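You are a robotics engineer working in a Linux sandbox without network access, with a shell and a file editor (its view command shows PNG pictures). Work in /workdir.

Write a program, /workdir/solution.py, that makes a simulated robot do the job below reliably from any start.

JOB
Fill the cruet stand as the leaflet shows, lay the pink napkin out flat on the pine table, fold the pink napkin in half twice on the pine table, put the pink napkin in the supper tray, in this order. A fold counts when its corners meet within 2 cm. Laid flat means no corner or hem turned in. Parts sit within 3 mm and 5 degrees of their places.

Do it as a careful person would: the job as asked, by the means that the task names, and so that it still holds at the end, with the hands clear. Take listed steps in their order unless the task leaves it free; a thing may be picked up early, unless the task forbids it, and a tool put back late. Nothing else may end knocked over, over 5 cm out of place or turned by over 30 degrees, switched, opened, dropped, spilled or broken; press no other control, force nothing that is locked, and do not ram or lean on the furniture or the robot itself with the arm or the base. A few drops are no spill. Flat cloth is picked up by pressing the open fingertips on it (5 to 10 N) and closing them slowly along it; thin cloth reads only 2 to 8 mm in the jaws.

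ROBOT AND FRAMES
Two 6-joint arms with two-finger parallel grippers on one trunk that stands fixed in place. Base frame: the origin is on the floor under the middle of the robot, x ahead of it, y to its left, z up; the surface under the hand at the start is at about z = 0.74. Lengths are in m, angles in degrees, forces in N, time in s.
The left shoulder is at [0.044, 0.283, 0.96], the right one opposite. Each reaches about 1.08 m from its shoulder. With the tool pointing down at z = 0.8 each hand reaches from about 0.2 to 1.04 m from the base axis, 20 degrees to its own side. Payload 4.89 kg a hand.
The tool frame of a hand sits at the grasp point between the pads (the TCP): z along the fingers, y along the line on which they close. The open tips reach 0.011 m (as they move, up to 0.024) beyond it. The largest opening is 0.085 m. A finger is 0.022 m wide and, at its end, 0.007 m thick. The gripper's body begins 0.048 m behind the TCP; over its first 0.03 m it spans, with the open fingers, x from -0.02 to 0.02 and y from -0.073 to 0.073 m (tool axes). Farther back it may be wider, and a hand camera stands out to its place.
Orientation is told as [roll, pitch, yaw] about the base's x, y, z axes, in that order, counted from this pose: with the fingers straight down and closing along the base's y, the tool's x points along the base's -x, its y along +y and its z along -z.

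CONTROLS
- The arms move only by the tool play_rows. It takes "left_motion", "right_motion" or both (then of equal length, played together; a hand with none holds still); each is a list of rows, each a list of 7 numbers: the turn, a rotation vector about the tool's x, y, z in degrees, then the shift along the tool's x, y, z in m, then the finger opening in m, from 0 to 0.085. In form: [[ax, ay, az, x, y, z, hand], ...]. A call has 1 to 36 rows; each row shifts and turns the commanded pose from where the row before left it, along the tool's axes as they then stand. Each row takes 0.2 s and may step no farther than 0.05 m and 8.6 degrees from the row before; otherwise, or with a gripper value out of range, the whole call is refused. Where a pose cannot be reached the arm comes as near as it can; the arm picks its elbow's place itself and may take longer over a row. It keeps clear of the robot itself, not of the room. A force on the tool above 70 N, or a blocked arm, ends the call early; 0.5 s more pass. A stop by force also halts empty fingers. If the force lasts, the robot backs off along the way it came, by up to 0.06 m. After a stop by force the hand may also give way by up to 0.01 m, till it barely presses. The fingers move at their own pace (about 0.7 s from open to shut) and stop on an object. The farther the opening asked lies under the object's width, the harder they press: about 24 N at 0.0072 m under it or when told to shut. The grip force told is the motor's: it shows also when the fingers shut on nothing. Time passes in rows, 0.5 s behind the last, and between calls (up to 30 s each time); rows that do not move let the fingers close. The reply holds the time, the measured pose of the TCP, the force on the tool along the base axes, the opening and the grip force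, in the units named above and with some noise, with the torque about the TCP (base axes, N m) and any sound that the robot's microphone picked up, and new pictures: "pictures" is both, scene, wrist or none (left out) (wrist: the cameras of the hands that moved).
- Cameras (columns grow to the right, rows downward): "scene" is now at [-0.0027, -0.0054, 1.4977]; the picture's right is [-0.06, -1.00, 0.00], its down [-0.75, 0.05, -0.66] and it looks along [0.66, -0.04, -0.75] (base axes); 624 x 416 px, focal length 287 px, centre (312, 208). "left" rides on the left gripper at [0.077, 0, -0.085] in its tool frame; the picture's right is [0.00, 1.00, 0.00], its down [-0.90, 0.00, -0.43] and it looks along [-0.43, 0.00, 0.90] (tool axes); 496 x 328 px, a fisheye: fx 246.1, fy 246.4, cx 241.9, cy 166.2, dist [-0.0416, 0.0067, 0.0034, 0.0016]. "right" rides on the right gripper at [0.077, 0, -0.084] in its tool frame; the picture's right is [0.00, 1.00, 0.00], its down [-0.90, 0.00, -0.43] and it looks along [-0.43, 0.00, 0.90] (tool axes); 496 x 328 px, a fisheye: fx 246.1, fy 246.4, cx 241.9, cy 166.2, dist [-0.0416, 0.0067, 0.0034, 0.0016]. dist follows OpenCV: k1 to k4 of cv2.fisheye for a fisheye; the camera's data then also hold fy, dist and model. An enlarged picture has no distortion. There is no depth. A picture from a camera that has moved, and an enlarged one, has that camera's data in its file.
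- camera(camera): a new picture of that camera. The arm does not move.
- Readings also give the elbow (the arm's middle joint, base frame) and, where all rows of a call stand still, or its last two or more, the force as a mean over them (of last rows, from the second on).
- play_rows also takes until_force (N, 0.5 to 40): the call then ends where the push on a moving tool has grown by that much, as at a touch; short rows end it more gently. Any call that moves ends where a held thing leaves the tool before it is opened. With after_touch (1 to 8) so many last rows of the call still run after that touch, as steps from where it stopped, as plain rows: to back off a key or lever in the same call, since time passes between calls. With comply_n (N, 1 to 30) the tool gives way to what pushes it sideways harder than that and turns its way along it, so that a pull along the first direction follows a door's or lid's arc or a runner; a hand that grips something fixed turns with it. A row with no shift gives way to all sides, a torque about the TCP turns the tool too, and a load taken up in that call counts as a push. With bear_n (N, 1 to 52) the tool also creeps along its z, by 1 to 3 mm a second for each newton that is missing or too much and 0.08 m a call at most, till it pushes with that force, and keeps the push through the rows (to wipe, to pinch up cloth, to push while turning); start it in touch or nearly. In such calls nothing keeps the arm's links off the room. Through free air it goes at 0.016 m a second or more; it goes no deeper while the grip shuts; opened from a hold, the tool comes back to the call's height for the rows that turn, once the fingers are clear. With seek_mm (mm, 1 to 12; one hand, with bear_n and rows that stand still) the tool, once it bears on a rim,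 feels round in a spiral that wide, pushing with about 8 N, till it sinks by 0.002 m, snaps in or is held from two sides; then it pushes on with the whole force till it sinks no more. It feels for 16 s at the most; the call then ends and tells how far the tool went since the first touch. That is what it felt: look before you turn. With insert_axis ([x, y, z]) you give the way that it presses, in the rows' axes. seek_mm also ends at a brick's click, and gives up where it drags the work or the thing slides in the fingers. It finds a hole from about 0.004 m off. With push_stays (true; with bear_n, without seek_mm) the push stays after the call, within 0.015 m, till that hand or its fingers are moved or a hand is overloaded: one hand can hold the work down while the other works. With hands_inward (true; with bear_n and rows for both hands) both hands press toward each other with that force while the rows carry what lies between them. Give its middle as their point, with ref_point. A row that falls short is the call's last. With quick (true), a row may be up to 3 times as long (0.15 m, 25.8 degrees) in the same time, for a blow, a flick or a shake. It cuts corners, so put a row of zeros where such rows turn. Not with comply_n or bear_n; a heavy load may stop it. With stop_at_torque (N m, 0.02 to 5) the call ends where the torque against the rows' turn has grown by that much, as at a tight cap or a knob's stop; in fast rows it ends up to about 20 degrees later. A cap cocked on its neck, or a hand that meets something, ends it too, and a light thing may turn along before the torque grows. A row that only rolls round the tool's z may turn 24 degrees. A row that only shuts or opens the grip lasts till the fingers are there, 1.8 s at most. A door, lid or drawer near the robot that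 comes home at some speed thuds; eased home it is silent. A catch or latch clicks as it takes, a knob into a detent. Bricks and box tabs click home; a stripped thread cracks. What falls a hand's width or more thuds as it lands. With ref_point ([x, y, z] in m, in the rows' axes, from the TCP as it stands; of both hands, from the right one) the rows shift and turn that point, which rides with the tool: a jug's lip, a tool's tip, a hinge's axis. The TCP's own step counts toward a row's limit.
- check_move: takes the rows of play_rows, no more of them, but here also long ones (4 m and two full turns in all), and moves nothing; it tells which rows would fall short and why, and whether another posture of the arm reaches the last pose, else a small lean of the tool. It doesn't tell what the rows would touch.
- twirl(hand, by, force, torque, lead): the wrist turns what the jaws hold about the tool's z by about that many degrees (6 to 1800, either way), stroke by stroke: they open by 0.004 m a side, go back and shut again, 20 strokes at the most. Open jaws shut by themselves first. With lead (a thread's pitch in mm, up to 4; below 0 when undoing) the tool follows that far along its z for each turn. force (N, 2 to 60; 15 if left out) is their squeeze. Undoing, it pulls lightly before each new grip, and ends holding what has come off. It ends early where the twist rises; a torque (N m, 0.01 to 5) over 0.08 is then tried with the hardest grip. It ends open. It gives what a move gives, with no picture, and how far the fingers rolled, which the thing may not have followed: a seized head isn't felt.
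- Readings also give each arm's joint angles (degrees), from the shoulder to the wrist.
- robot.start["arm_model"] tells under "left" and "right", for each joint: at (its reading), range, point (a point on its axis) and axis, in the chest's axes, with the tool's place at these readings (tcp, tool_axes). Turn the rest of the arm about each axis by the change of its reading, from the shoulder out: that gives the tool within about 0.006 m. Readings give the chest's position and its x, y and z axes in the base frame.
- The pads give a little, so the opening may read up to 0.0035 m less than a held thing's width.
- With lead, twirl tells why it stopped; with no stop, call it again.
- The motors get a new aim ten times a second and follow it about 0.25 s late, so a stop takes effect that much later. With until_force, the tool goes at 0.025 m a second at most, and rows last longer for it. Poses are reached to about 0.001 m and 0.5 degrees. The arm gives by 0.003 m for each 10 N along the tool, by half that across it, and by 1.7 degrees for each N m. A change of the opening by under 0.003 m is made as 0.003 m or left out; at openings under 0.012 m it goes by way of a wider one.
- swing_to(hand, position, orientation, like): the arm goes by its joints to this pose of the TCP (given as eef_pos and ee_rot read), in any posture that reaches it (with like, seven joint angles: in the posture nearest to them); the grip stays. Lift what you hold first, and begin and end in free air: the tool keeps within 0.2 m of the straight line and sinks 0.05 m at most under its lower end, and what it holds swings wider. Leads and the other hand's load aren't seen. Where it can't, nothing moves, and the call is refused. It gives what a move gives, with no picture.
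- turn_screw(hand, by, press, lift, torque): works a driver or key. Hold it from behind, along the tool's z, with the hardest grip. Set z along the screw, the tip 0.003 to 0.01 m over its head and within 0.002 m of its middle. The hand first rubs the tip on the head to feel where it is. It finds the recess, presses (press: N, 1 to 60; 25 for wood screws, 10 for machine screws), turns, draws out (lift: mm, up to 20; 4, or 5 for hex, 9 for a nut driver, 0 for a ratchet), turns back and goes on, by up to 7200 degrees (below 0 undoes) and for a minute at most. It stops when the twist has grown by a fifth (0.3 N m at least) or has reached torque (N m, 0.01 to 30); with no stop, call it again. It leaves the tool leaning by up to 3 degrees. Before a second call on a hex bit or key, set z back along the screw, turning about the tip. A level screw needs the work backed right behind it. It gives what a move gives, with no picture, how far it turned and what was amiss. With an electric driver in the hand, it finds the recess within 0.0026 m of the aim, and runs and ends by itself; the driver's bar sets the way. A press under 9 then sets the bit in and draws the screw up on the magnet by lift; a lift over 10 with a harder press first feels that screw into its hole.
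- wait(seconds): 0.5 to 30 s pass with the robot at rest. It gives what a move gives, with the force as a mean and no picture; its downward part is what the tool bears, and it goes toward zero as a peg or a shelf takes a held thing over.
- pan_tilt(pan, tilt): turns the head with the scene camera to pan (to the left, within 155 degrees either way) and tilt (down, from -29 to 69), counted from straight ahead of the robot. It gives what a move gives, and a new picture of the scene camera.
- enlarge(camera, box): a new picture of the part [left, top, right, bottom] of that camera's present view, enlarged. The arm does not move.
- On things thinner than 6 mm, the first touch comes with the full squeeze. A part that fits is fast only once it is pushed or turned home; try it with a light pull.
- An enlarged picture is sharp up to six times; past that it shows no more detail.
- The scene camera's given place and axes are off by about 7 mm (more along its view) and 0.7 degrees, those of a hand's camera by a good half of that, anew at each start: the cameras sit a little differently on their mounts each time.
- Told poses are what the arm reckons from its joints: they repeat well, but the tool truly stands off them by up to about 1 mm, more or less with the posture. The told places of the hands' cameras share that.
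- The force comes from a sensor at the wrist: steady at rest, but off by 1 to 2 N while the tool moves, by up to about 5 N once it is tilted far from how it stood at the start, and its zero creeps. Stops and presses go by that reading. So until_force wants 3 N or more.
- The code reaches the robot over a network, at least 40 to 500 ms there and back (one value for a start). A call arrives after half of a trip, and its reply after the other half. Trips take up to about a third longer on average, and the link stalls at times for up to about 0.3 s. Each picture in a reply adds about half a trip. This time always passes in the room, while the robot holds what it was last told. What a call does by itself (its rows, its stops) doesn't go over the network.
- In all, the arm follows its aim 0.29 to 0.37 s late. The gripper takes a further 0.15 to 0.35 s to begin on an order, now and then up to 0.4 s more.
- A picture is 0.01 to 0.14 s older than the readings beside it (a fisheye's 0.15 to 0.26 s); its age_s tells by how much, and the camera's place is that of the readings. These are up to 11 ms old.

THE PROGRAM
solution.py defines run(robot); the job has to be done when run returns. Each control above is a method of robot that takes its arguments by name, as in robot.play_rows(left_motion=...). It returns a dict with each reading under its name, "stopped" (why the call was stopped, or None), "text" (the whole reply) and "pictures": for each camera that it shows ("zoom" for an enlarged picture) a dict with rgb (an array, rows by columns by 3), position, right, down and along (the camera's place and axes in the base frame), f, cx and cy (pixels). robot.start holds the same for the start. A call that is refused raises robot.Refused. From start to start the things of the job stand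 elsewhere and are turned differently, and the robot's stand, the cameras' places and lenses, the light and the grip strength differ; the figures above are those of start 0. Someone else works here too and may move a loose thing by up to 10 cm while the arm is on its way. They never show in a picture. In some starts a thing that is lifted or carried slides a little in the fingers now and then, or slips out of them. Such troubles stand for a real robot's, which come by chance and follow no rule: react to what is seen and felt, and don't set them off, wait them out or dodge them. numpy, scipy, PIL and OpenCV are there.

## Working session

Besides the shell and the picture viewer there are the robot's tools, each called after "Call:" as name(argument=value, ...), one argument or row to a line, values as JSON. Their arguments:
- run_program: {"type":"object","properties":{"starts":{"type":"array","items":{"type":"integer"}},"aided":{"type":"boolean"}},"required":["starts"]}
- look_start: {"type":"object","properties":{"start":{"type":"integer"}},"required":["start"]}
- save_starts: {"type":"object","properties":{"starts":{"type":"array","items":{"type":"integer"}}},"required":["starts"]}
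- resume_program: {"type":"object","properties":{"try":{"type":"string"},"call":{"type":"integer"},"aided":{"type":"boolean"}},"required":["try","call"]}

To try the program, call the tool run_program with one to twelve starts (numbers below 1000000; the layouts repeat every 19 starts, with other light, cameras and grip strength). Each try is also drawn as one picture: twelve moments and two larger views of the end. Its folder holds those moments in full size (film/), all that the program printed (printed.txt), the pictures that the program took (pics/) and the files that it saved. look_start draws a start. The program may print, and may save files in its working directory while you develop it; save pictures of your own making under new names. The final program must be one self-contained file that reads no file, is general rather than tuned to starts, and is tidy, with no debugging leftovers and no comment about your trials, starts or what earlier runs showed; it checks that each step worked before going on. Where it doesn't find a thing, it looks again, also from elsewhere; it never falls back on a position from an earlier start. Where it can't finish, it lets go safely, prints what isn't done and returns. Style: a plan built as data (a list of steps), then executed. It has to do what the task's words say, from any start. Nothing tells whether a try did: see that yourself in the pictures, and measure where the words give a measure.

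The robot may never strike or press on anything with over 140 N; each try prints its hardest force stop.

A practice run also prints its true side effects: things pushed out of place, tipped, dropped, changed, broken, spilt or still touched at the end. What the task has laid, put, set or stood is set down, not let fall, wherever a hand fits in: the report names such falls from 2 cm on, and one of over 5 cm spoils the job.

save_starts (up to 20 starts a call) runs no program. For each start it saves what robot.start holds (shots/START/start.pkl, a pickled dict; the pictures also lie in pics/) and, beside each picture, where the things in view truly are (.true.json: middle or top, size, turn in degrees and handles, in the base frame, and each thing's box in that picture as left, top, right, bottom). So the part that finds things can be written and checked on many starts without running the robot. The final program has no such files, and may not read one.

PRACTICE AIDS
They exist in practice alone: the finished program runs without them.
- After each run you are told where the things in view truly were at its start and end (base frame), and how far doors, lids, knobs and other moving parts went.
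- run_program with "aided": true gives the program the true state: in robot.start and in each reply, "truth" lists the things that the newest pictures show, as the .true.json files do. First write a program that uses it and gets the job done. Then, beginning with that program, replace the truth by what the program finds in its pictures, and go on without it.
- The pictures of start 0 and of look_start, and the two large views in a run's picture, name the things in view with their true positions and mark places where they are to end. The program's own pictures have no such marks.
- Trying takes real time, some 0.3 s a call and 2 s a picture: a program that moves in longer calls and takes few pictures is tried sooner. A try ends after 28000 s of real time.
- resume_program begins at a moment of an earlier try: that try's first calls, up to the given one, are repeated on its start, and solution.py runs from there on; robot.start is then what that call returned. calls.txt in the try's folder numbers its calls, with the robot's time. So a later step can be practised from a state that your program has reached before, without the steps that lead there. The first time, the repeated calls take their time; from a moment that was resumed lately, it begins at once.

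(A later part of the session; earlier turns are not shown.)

View /workdir/runs/058_start13/film.png

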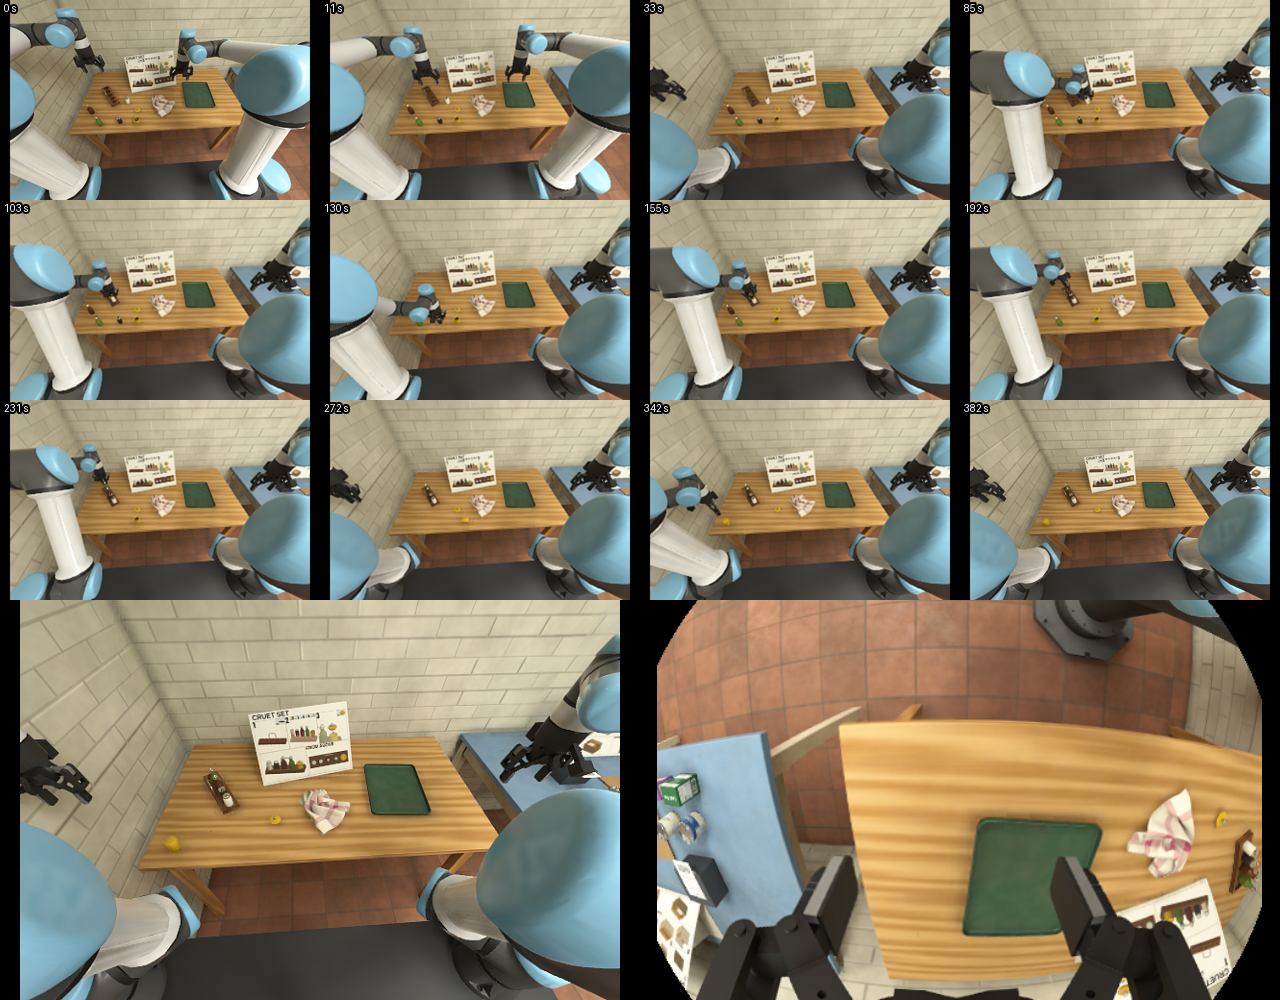

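```bash
cd /workdir; cat dev/p4_find.py
```

```text
# ---------------------------------------------------------------- what the things look like

# Tints: log colours less those of the pine table.
PALETTE = {
    "wood": [(0.0, 0.0, 0.0), (-0.25, 0.07, -0.02), (0.2, -0.05, 0.06), (-0.4, -0.01, -0.08)],
    "walnut": [(-0.45, 0.09, 0.07), (-0.7, 0.13, 0.07), (-1.05, 0.13, 0.01), (-0.35, 0.0, 0.14)],
    "white": [(0.48, -0.22, 0.39), (0.1, -0.19, 0.35), (0.55, -0.27, 0.5), (-0.25, -0.16, 0.3)],
    "pink": [(0.2, -0.02, 0.48), (-0.15, 0.08, 0.48), (-0.4, 0.42, 0.75)],
    "black": [(-1.03, -0.07, 0.19), (-1.4, -0.12, 0.25), (-0.8, -0.05, 0.13)],
    "brown": [(-1.0, 0.33, -0.2), (-0.75, 0.27, -0.15), (-1.3, 0.4, -0.1), (-0.9, 0.25, 0.04)],
    "green": [(-0.18, -0.46, -0.56), (-0.43, -0.36, -0.59), (-0.2, -0.3, -0.35)],
    "yellow": [(0.08, -0.02, -1.0), (0.12, -0.05, -0.65), (-0.5, 0.04, -0.95), (-0.94, 0.08, -0.7), (0.0, 0.02, -0.42)],
    "tray": [(-0.46, -0.52, 0.22), (-0.9, -0.5, 0.22), (-0.3, -0.42, 0.3)],
}
TINT_SPREAD = np.array([0.25, 0.06, 0.09], np.float32)

# profile: (radius, height) up the side; rims: (radius, height, degrees seen on either side of the front);
# tips: how high over the part's foot the fingertips take it; held: its width there.
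Shape = namedtuple("Shape", "profile rims tips held")
SHAKER = Shape([(0.016, 0.0), (0.016, 0.048), (0.0135, 0.054), (0.0124, 0.067)],
               [(0.016, 0.0, 75), (0.0135, 0.0536, 70), (0.0124, 0.061, 180)], 0.026, 0.032)
BOTTLE = Shape([(0.018, 0.0), (0.018, 0.049), (0.0095, 0.068), (0.0095, 0.080), (0.0092, 0.098)],
               [(0.018, 0.0, 75), (0.018, 0.049, 110), (0.0095, 0.080, 60), (0.0092, 0.090, 180)], 0.066, 0.019)
POT = Shape([(0.02, 0.0), (0.02, 0.0415)], [(0.02, 0.0, 70), (0.02, 0.0415, 180), (0.017, 0.0415, 180)], 0.018, 0.04)
LID = Shape([(0.021, 0.006), (0.021, 0.009), (0.007, 0.012), (0.007, 0.026)],
            [(0.021, 0.008, 180), (0.007, 0.024, 180)], 0.0135, 0.014)

# hole: along the stand from its middle, left to right with the handle at the back, as on the leaflet;
# seat: the height of the part's foot there.
Part = namedtuple("Part", "shape colour hole seat")
STAND_TOP, HOLE_FLOOR = 0.02, 0.008
PARTS = {
    "salt pot": Part(SHAKER, "white", -0.098, HOLE_FLOOR),
    "pepper pot": Part(SHAKER, "black", -0.053, HOLE_FLOOR),
    "vinegar bottle": Part(BOTTLE, "brown", -0.005, HOLE_FLOOR),
    "oil bottle": Part(BOTTLE, "green", 0.045, HOLE_FLOOR),
    "mustard pot": Part(POT, "yellow", 0.096, HOLE_FLOOR),
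    "mustard lid": Part(LID, "yellow", 0.096, HOLE_FLOOR + 0.036),
}
STAND_HALF, HOLE_ROW, HOLE_PLAY = np.array([0.123, 0.034]), -0.0035, 0.001
HANDLE_ROW, HANDLE_HALF, HANDLE_TOP = 0.027, 0.031, 0.078
TABLE_HALF = np.array([0.35, 0.65])
TRAY_HALF, TRAY_FLOOR, TRAY_RIM = np.array([0.15, 0.12]), 0.004, 0.018
LEAFLET_HALF, LEAFLET_TOP, LEAFLET_LEAN = 0.21, 0.27, 0.35


class Stance(namedtuple("Stance", "foot axes", defaults=(np.eye(3),))):
    """Where a part's foot is and how the part is turned; its third axis runs from the foot to the top."""

    @classmethod
    def fallen(cls, shape, frame):
        """Lying along the frame, with the middle of its body at the frame's centre."""
        radius, length = shape.profile[1]
        axes = turn_about([0, 0, 1], frame.yaw) @ turn_about([0, 1, 0], 90)
        return cls(at_height(frame.centre, radius) - axes[:, 2] * length / 2, axes)

    def lies(self):
        return self.axes[2, 2] < 0.5


class Frame(namedtuple("Frame", "centre yaw")):
    """A place and a turn on the table."""

    def to_base(self, local):
        along = direction(self.yaw)
        return self.centre + np.asarray(local) @ np.array([along, left_of(along)])

    def to_local(self, xy):
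        along = direction(self.yaw)
        return (np.asarray(xy)[..., :2] - self.centre) @ np.column_stack([along, left_of(along)])

    def holds(self, xy, half):
        """Which of these places lie in the box of this half size about the frame's centre."""
        return np.all(np.abs(self.to_local(xy)) < half, -1)

    def is_near(self, other, shift, turn, period=360.0):
        return distance(self.centre, other.centre) < shift and abs(wrap(self.yaw - other.yaw, period)) < turn

    def towards(self, other, part):
        """The frame so far on the way to another."""
        return Frame(self.centre + part * (other.centre - self.centre), self.yaw + part * wrap(other.yaw - self.yaw))

    def corners(self, half):
        return self.to_base(np.array([[1, 1], [-1, 1], [-1, -1], [1, -1]]) * half)


def colour_shares(view, wood=None):
    """For each colour of the palette, how surely each pixel has it."""
    colours = log_colours(cv2.GaussianBlur(view.rgb, (0, 0), 0.8))
    tint = (colours - (wood_colour(colours[::5, ::5]) if wood is None else wood)) / TINT_SPREAD
    misfit = {name: np.min([np.sum((tint - np.float32(entry / TINT_SPREAD)) ** 2, -1) for entry in entries], 0)
              for name, entries in PALETTE.items()}
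    least = np.min(list(misfit.values()), 0)
    weights = {name: np.exp((least - value) / 2) for name, value in misfit.items()}
    total = sum(weights.values())
    return {name: weight / total for name, weight in weights.items()}


def covered_by(view, solids):
    """The pixels that these convex sets of points cover."""
    mask = np.zeros(view.rgb.shape[:2], np.uint8)
    for solid in solids:
        pixels = np.clip(view.project(solid), -5000, 5000).astype(np.float32)
        cv2.fillConvexPoly(mask, np.round(cv2.convexHull(pixels)).astype(np.int32), 1)
    return mask.astype(np.float32)


class Sight:
    """Several pictures of the table, sorted by colour."""

    def __init__(self, views, shares=None):
        self.views = views
        self.shares = shares or [colour_shares(view) for view in views]

    def without(self, solids):
        """The same sight, with no colour where these solids are."""
        return Sight(self.views, [{colour: share * shown for colour, share in shares.items()}
                                  for shares, shown in zip(self.shares, (1 - covered_by(view, solids) for view in self.views))])

    def __add__(self, other):
        return Sight(self.views + other.views, self.shares + other.shares)

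    def best_for(self, points):
        """The view that shows most of these points, and that nearest to its middle, with its colours."""
        def merit(pair):
            view = pair[0]
            return view.shows(points).sum() - distance(view.project(points.mean(0)), view.size / 2) / view.size.sum()

        return max(zip(self.views, self.shares), key=merit)

    def map(self, grid, colours, height=0.0):
        total, count = np.zeros(grid.shape, np.float32), np.zeros(grid.shape, np.float32)
        for view, shares in zip(self.views, self.shares):
            share, seen = view.from_above(grid, height, sum(shares[colour] for colour in colours))
            total += share * seen
            count += seen
        return total / np.maximum(count, 1)


# ---------------------------------------------------------------- finding the things

def find_table(view):
    """The frame of the pine table's top, or None. Its near edge merges with the apron, so the far one counts."""
    grid = Grid((0.2, -1.0), (1.5, 1.0), 0.005)
    rgb, seen = view.from_above(grid)
    colours = log_colours(rgb)
    middle = seen & (np.abs(grid.xy - [0.75, 0.0]) < [0.25, 0.5]).all(-1)
    wood = morph(seen & is_wood(colours - wood_colour(colours[middle])), cv2.MORPH_CLOSE, 2)
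    labels, count = ndimage.label(morph(wood, cv2.MORPH_OPEN, 7))
    sizes = np.bincount(labels.ravel(), minlength=count + 1)[1:] * grid.cell ** 2
    if sizes.sum() < 0.3:
        return None
    top = np.isin(labels, 1 + np.flatnonzero(sizes > 0.03))
    centre, size, angle = cv2.minAreaRect(grid.xy[top].astype(np.float32))
    yaw = wrap(angle + (90 if size[0] > size[1] else 0), 180)
    return Frame(np.array(centre) + direction(yaw) * (min(size) / 2 - TABLE_HALF[0]), yaw)


def match_boxes(grid, boxes, yaws):
    """The frame in which boxes, each (map, weight, low corner, high corner), have the highest weighted mean."""
    reach = int(max(np.linalg.norm(np.abs([low, high]).max(0)) for _, _, low, high in boxes) / grid.cell) + 1
    offsets = (np.moveaxis(np.indices((2 * reach + 1,) * 2), 0, -1) - reach) * grid.cell
    best = (-np.inf, None)
    for yaw in yaws:
        local = Frame(np.zeros(2), yaw).to_local(offsets)
        score = 0
        for share, weight, low, high in boxes:
            kernel = np.all((local >= low) & (local <= high), -1).astype(np.float32)
            score = score + weight * cv2.filter2D(share, -1, kernel / kernel.sum(), borderType=cv2.BORDER_CONSTANT)
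        cell = np.unravel_index(np.argmax(score), grid.shape)
        if score[cell] > best[0]:
            best = (float(score[cell]), Frame(grid.xy[cell], float(yaw)))
    return best


def find_tray(sight, grid, known=None):
    """The tray's frame, or None; the known one if that fits about as well. What is neither tray nor table may hide a part of it."""
    evidence = sight.map(grid, ["tray"], 0.01) - sight.map(grid, ["wood"], 0.01)
    score, frame = match_boxes(grid, [(evidence, 1.0, -TRAY_HALF, TRAY_HALF)], np.arange(-90, 90, 3))
    note("  tray", score, frame, known and evidence[grid.polygon(known.corners(TRAY_HALF))].mean())
    if known and evidence[grid.polygon(known.corners(TRAY_HALF))].mean() > score - 0.08:
        return known
    return frame if score > 0.25 else None


def find_leaflet(sight, grid):
    """The frame of the leaflet's foot, with its second axis pointing behind it."""
    paper, wood = sight.map(grid, ["white"]), sight.map(grid, ["wood"])
    boxes = [(paper, 1.0, (-LEAFLET_HALF, 0.0), (LEAFLET_HALF, 0.025)),
             (wood, 0.5, (-LEAFLET_HALF, -0.02), (LEAFLET_HALF, 0.0))]
    score, frame = match_boxes(grid, boxes, np.arange(-130, -49, 2))
    return frame if score > 0.95 else None


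def blots(sight, grid, allowed, colours, size, count):
    """The middles of the strongest blots of these colours and about this size."""
    share = sight.map(grid, colours, 0.02) * allowed
    strength = cv2.GaussianBlur(share, (0, 0), size / grid.cell) - cv2.GaussianBlur(share, (0, 0), 3 * size / grid.cell)
    peaks = (strength == ndimage.maximum_filter(strength, int(4 * size / grid.cell))) & (strength > 0.06)
    return list(grid.xy[peaks][np.argsort(-strength[peaks])[:count]])


def match_model(sight, model_at, place, reach, yaws):
    """(score, frame) near this place at which a model best explains the colours seen.

    model_at(frame, eye) lists (colours, weight, convex sets of points) from back to front;
    the colours of the first entry must not show round the model.
    """
    view, shares = sight.best_for(box_around(place, 0.08, 0.05))
    cell, level = 0.002, 0.02
    border, margin = int(0.008 / cell), int(reach / cell) * cell
    maps, best = {}, (-np.inf, None)
    models = [[(colours, weight, [view.on_level(view.project(solid), level) for solid in solids]) for colours, weight, solids
               in model_at(Frame(place, yaw), view.position)] for yaw in yaws]
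    points = np.vstack([shadow for model in models for _, _, shadows in model for shadow in shadows])
    inner = Grid.over(points, cell, border * cell)
    outer = Grid(inner.low - margin, inner.xy[-1, -1] + margin + cell / 2, cell)
    for yaw, model in zip(yaws, models):
        labels = np.zeros(inner.shape, np.uint8)
        for label, (_, _, shadows) in enumerate(model, 1):
            for shadow in shadows:
                cv2.fillConvexPoly(labels, cv2.convexHull(np.round(inner.pixels(shadow) * 16).astype(np.int32)), label, shift=4)
        around = morph(labels > 0, cv2.MORPH_DILATE, border) & (labels == 0)
        score = 0.0
        for label, (colours, weight, _) in enumerate(model, 1):
            if colours not in maps:
                maps[colours] = view.from_above(outer, level, sum(shares[colour] for colour in colours))[0]
            kernel = (labels == label) / max(np.sum(labels == label), 30) - (label == 1) * around / around.sum()
            score = score + weight * cv2.matchTemplate(maps[colours], np.float32(kernel), cv2.TM_CCORR)
        score /= sum(weight for _, weight, _ in model)
        if score.max() > best[0]:
            shift = np.array(np.unravel_index(score.argmax(), score.shape)) * cell - margin
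            best = (float(score.max()), Frame(place + shift, float(yaw)))
    return best


CLEAR_MATCH, FAINT_MATCH = 0.4, 0.28


def find_part(sight, grid, allowed, name, ruled_out, least):
    """The part's stance on the table, upright or fallen over, but none of those ruled out; or None if none scores the least."""
    shape, colours = PARTS[name].shape, (PARTS[name].colour,)

    def match(stance_at, place, yaws):
        def model_at(frame, _):
            *body, cap = part_solids(shape, *stance_at(frame), oversize=0.0)
            return [(colours, 1.0, body), (("white", "black", "tray", "pink"), 0.2, [cap])] if body else [(colours, 1.0, [cap])]

        _, frame = match_model(sight, model_at, place, 0.036, yaws)
        score, frame = match_model(sight, model_at, frame.centre, 0.008, frame.yaw + np.array([0, -5, 5, -10, 10])[:len(yaws)])
        return score, stance_at(frame)

    options = []
    for place in blots(sight, grid, allowed, colours, 0.012, 4):
        options.append(match(lambda frame: Stance(at_height(frame.centre, 0.0)), place, [0]))
        if shape is not LID:
            score, stance = match(lambda frame: Stance.fallen(shape, frame), place, np.arange(0, 360, 20))
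            options.append((score - 0.09, stance))
    options = [(score, stance) for score, stance in options if all(distance(stance.foot, other.foot) > 0.01 for other in ruled_out)]
    note("  find", name, sorted([(round(score, 2), mm(stance.foot[:2]), "L" * int(stance.lies())) for score, stance in options])[::-1][:8])
    return max(options + [(least, None)], key=lambda option: option[0])[1]


def cloth_mask(sight, grid, height=0.0, allowed=True):
    """The patch of the map that the napkin covers: the pale one with the most pink in it."""
    pink = sight.map(grid, ["pink"], height)
    pale = allowed & (pink + sight.map(grid, ["white"], height) > 0.5)
    labels, count = ndimage.label(morph(pale, cv2.MORPH_CLOSE, 0.003 / grid.cell))
    amounts = ndimage.sum(pink, labels, np.arange(1, count + 1)) * grid.cell ** 2
    if not count or amounts.max() < 0.0005:
        return None
    return ndimage.binary_fill_holes(labels == 1 + amounts.argmax())


# ---------------------------------------------------------------- fitting outlines to edges

def ring(centre, radius, angles):
    """Points of a level circle, and its tangents."""
    spokes = np.column_stack([direction(np.asarray(angles, float)).T, np.zeros(len(angles))])
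    return centre + radius * spokes, np.cross([0, 0, 1], spokes)


def line(start, end, count):
    return np.linspace(start, end, count), np.tile(unit(np.subtract(end, start)), (count, 1))


def joined(pieces):
    return tuple(np.vstack(column) for column in zip(*pieces))


def part_outline(shape, foot, view, lean=np.eye(3), sunk=0.0):
    """The edges that the view shows of a part with its foot at this point, so far sunk into a hole."""
    eye = lean.T @ (view.position - foot)
    front = heading(eye)
    pieces = [ring([0, 0, height], radius, front + np.linspace(-half, half, 30, endpoint=half < 180))
              for radius, height, half in shape.rims]
    (radius, low), (_, high) = shape.profile[:2]
    if shape is not LID:
        aside = np.degrees(np.arccos(min(radius / np.linalg.norm(eye[:2]), 1.0)))
        for angle in (front - aside, front + aside):
            side = radius * direction(angle)
            pieces.append(line([*side, low + 0.004], [*side, high - 0.004], 12))
    points, tangents = joined(pieces)
    shown = points[:, 2] >= sunk
    return foot + points[shown] @ lean.T, tangents[shown] @ lean.T


def part_solids(shape, foot, lean=np.eye(3), oversize=0.002, sunk=0.0):
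    """The part as convex sets of points, without what is sunk into a hole."""
    rings = [ring([0, 0, max(height, sunk)], radius + oversize, np.arange(0, 360, 30))[0] for radius, height in shape.profile]
    return [foot + np.vstack(pair) @ lean.T for pair in zip(rings, rings[1:])]


def hole_of(stand, name):
    return stand.to_base([PARTS[name].hole, HOLE_ROW])


def foot_in(stand, name):
    return at_height(hole_of(stand, name), PARTS[name].seat)


def stand_block(stand):
    return np.vstack([at_height(stand.corners(STAND_HALF), height) for height in (0.0, STAND_TOP)])


def stand_contents(stand, seated):
    """The stand's handle and the parts that are seated in it, as convex sets of points."""
    handle = [at_height(stand.to_base(bar[:, :2]), bar[:, 2]) for bar in (
        box_corners(along, (HANDLE_ROW - 0.004, HANDLE_ROW + 0.004), heights) for along, heights in (
            ((-0.035, -0.027), (STAND_TOP, HANDLE_TOP)), ((0.027, 0.035), (STAND_TOP, HANDLE_TOP)),
            ((-0.033, 0.033), (HANDLE_TOP - 0.012, HANDLE_TOP + 0.002))))]
    return handle + [solid for name in seated for solid in part_solids(PARTS[name].shape, foot_in(stand, name))]


def stand_outline(stand):
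    pieces = [ring(at_height(hole_of(stand, name), STAND_TOP), part.shape.profile[0][0] + HOLE_PLAY, np.arange(0, 360, 9))
              for name, part in PARTS.items() if part.shape is not LID]
    corners = at_height(stand.corners(STAND_HALF), STAND_TOP)
    pieces += [line(a + 0.06 * (b - a), b - 0.06 * (b - a), int(distance(a, b) / 0.008))
               for a, b in zip(corners, np.roll(corners, 1, 0))]
    return joined(pieces)


class Edges:
    """The colour edges of a picture, without those that the given solids hide."""

    def __init__(self, view, solids=()):
        self.view = view
        colours = cv2.GaussianBlur(log_colours(view.rgb), (0, 0), 1.2)
        self.slopes = [np.ascontiguousarray(slope) for slope in np.gradient(colours, axis=(1, 0))]
        self.hidden = covered_by(view, solids)

    def across(self, points, tangents):
        """The outline's pixels, its normals in the picture, and which of them can be seen."""
        pixels = self.view.project(points)
        along = self.view.project(points + 1e-4 * tangents) - pixels
        normals = along[..., ::-1] * [1, -1] / np.maximum(np.linalg.norm(along, axis=-1, keepdims=True), 1e-9)
        return pixels, normals, self.view.shows(points, 5) & (sample(self.hidden, pixels) < 0.5)

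    def strength(self, pixels, normals):
        return np.linalg.norm(sum(sample(slope, pixels) * normals[..., i:i + 1] for i, slope in enumerate(self.slopes)), axis=-1)

    def best_shift(self, outline, shifts):
        """The one of these shifts that lays the outline on the strongest edges."""
        points, tangents = outline
        _, normals, seen = self.across(points, tangents)
        if not seen.any():
            return np.zeros(3)
        strength = self.strength(self.view.project(points[seen] + shifts[:, None]), normals[seen])
        return shifts[np.argmax(np.sqrt(np.minimum(strength, 0.08)).mean(1))]

    def fit(self, outline, start, freedom):
        """Draw outline(values) onto the nearest edges. Returns the values and the share that then lies on edges."""
        values = start = np.asarray(start, float)
        scale = self.view.focal[0] / distance(self.view.position, outline(start)[0].mean(0))
        for reach in (0.003, 0.002, 0.0012, 0.001):
            pixels, normals, seen = self.across(*outline(values))
            if seen.sum() < 20:
                return start, 0.0
            steps = np.arange(-1, 1.001, 0.05) * max(reach * scale, 2.5)
            strength = self.strength(pixels[:, None] + steps[:, None] * normals[:, None], normals[:, None])
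            peak = strength.argmax(1)
            target = pixels + steps[peak, None] * normals
            weight = seen * (peak > 0) * (peak < len(steps) - 1) * np.clip(strength.max(1) / 0.04, 0, 1)
            noise = max(0.0003 * scale, 0.5)

            def misfit(trial):
                off = np.sum((self.view.project(outline(trial)[0]) - target) * normals, 1) / noise
                return np.concatenate([weight * off / np.sqrt(1 + np.abs(off)), 2 * (trial - start) / freedom])

            values = least_squares(misfit, values, x_scale=freedom, max_nfev=8).x
        off = np.abs(np.sum((self.view.project(outline(values)[0]) - target) * normals, 1))
        return values, float(np.mean(((off < 2 * noise) & (weight > 0.3))[seen]))


def shifts_within(reach, step):
    offsets = Grid.around((0, 0), reach, step).xy.reshape(-1, 2)
    return np.column_stack([offsets, np.zeros(len(offsets))])


def fit_part(edges, shape, foot, reach, sunk=0.0):
    """The foot of an upright part within reach of this one, and the share of its outline that is seen."""

    def outline(xy):
        return part_outline(shape, np.append(xy, foot[2]), edges.view, sunk=sunk)

    starts = [foot[:2] + edges.best_shift(outline(foot[:2]), shifts_within(part * reach, 0.0007))[:2] for part in (1.0, 0.3)] + [foot[:2]]
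    xy, support = max((edges.fit(outline, start, np.full(2, 0.003)) for start in starts), key=lambda fit: fit[1])
    return np.append(xy, foot[2]), support


def fit_stand(edges, stand, reach):
    centre = stand.centre + edges.best_shift(stand_outline(stand), shifts_within(reach, 0.001))[:2]
    values, support = edges.fit(lambda values: stand_outline(Frame(values[:2], values[2])),
                                [*centre, stand.yaw], np.array([0.004, 0.004, 3.0]))
    return Frame(values[:2], float(values[2])), support


def refit_stand(edges, stand, reach):
    """The best fit of the stand from starts that are turned a little either way."""
    return max((fit_stand(edges, Frame(stand.centre, stand.yaw + slant), reach) for slant in (0, -3, 3)), key=lambda fit: fit[1])


def find_stand(sight, grid, allowed, seated):
    """The stand's frame, or None. Its way round is told by the parts seated in it, or else by the sizes of its holes."""
    wood = ("walnut", "brown")

    def model_at(stand, eye):
        parts = sorted((name for name in seated if PARTS[name].shape is not LID), key=lambda name: -distance(foot_in(stand, name), eye))
        return [(wood, 1.0, [stand_block(stand)])] + [
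            ((PARTS[name].colour,), 0.4, part_solids(PARTS[name].shape, foot_in(stand, name), oversize=0.0, sunk=STAND_TOP - HOLE_FLOOR)[:2])
            for name in parts]

    for place in blots(sight, grid, allowed, wood, 0.035, 3):
        _, rough = match_model(sight, model_at, place, 0.08, np.arange(0, 360 if seated else 180, 10))
        score, rough = match_model(sight, model_at, rough.centre, 0.016, rough.yaw + np.arange(-6, 7, 1.5))
        note("  stand", score, rough)
        if seated and score > 0.45:
            return rough
        if not seated:
            view, _ = sight.best_for(stand_block(rough))
            ways = [Frame(rough.centre, rough.yaw + turn) for turn in (0, 180)]
            stand, support = max((refit_stand(Edges(view, stand_contents(way, [])), way, 0.014) for way in ways), key=lambda fit: fit[1])
            note("  stand", support, stand)
            if support > 0.55:
                return stand
    return None


def fit_table(views, table):
    """The table's frame, set right by its near edge as these views from over the table show it; or None."""
    strip = Grid((-0.1, -0.5), (0.1, 0.5), 0.002)
    points = at_height(table.to_base(strip.xy - [TABLE_HALF[0], 0.0]), 0.0)
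    seen = np.array([view.shows(points) for view in views])
    wood = np.array([sample(colour_shares(view)["wood"], view.project(points)) for view in views])
    profile = (wood * seen).sum((0, 2)) / np.maximum(seen.sum((0, 2)), 1)
    step = np.convolve(profile, [1] * 8 + [-1] * 8, "valid").argmax() + 7.5
    rough = strip.low[0] + step * strip.cell - TABLE_HALF[0]
    marks = []
    for view in views:
        middle = table.to_local(view.position)[1]

        def outline(ends):
            return line(*at_height(table.to_base([[ends[0], middle - 0.15], [ends[1], middle + 0.15]]), 0.0), 60)

        ends, support = Edges(view).fit(outline, [rough, rough], np.full(2, 0.006))
        if support > 0.8:
            marks.append((middle, ends.mean()))
    if len(marks) < 2 or np.ptp([middle for middle, _ in marks]) < 0.2:
        return None
    across, depth = np.transpose(marks)
    slope, edge = least_squares(lambda values: np.polyval(values, across) - depth, [0.0, rough], loss="soft_l1", f_scale=0.0005).x
    return Frame(table.to_base([edge - 0.001 + TABLE_HALF[0], 0.0]), table.yaw - np.degrees(slope))
```

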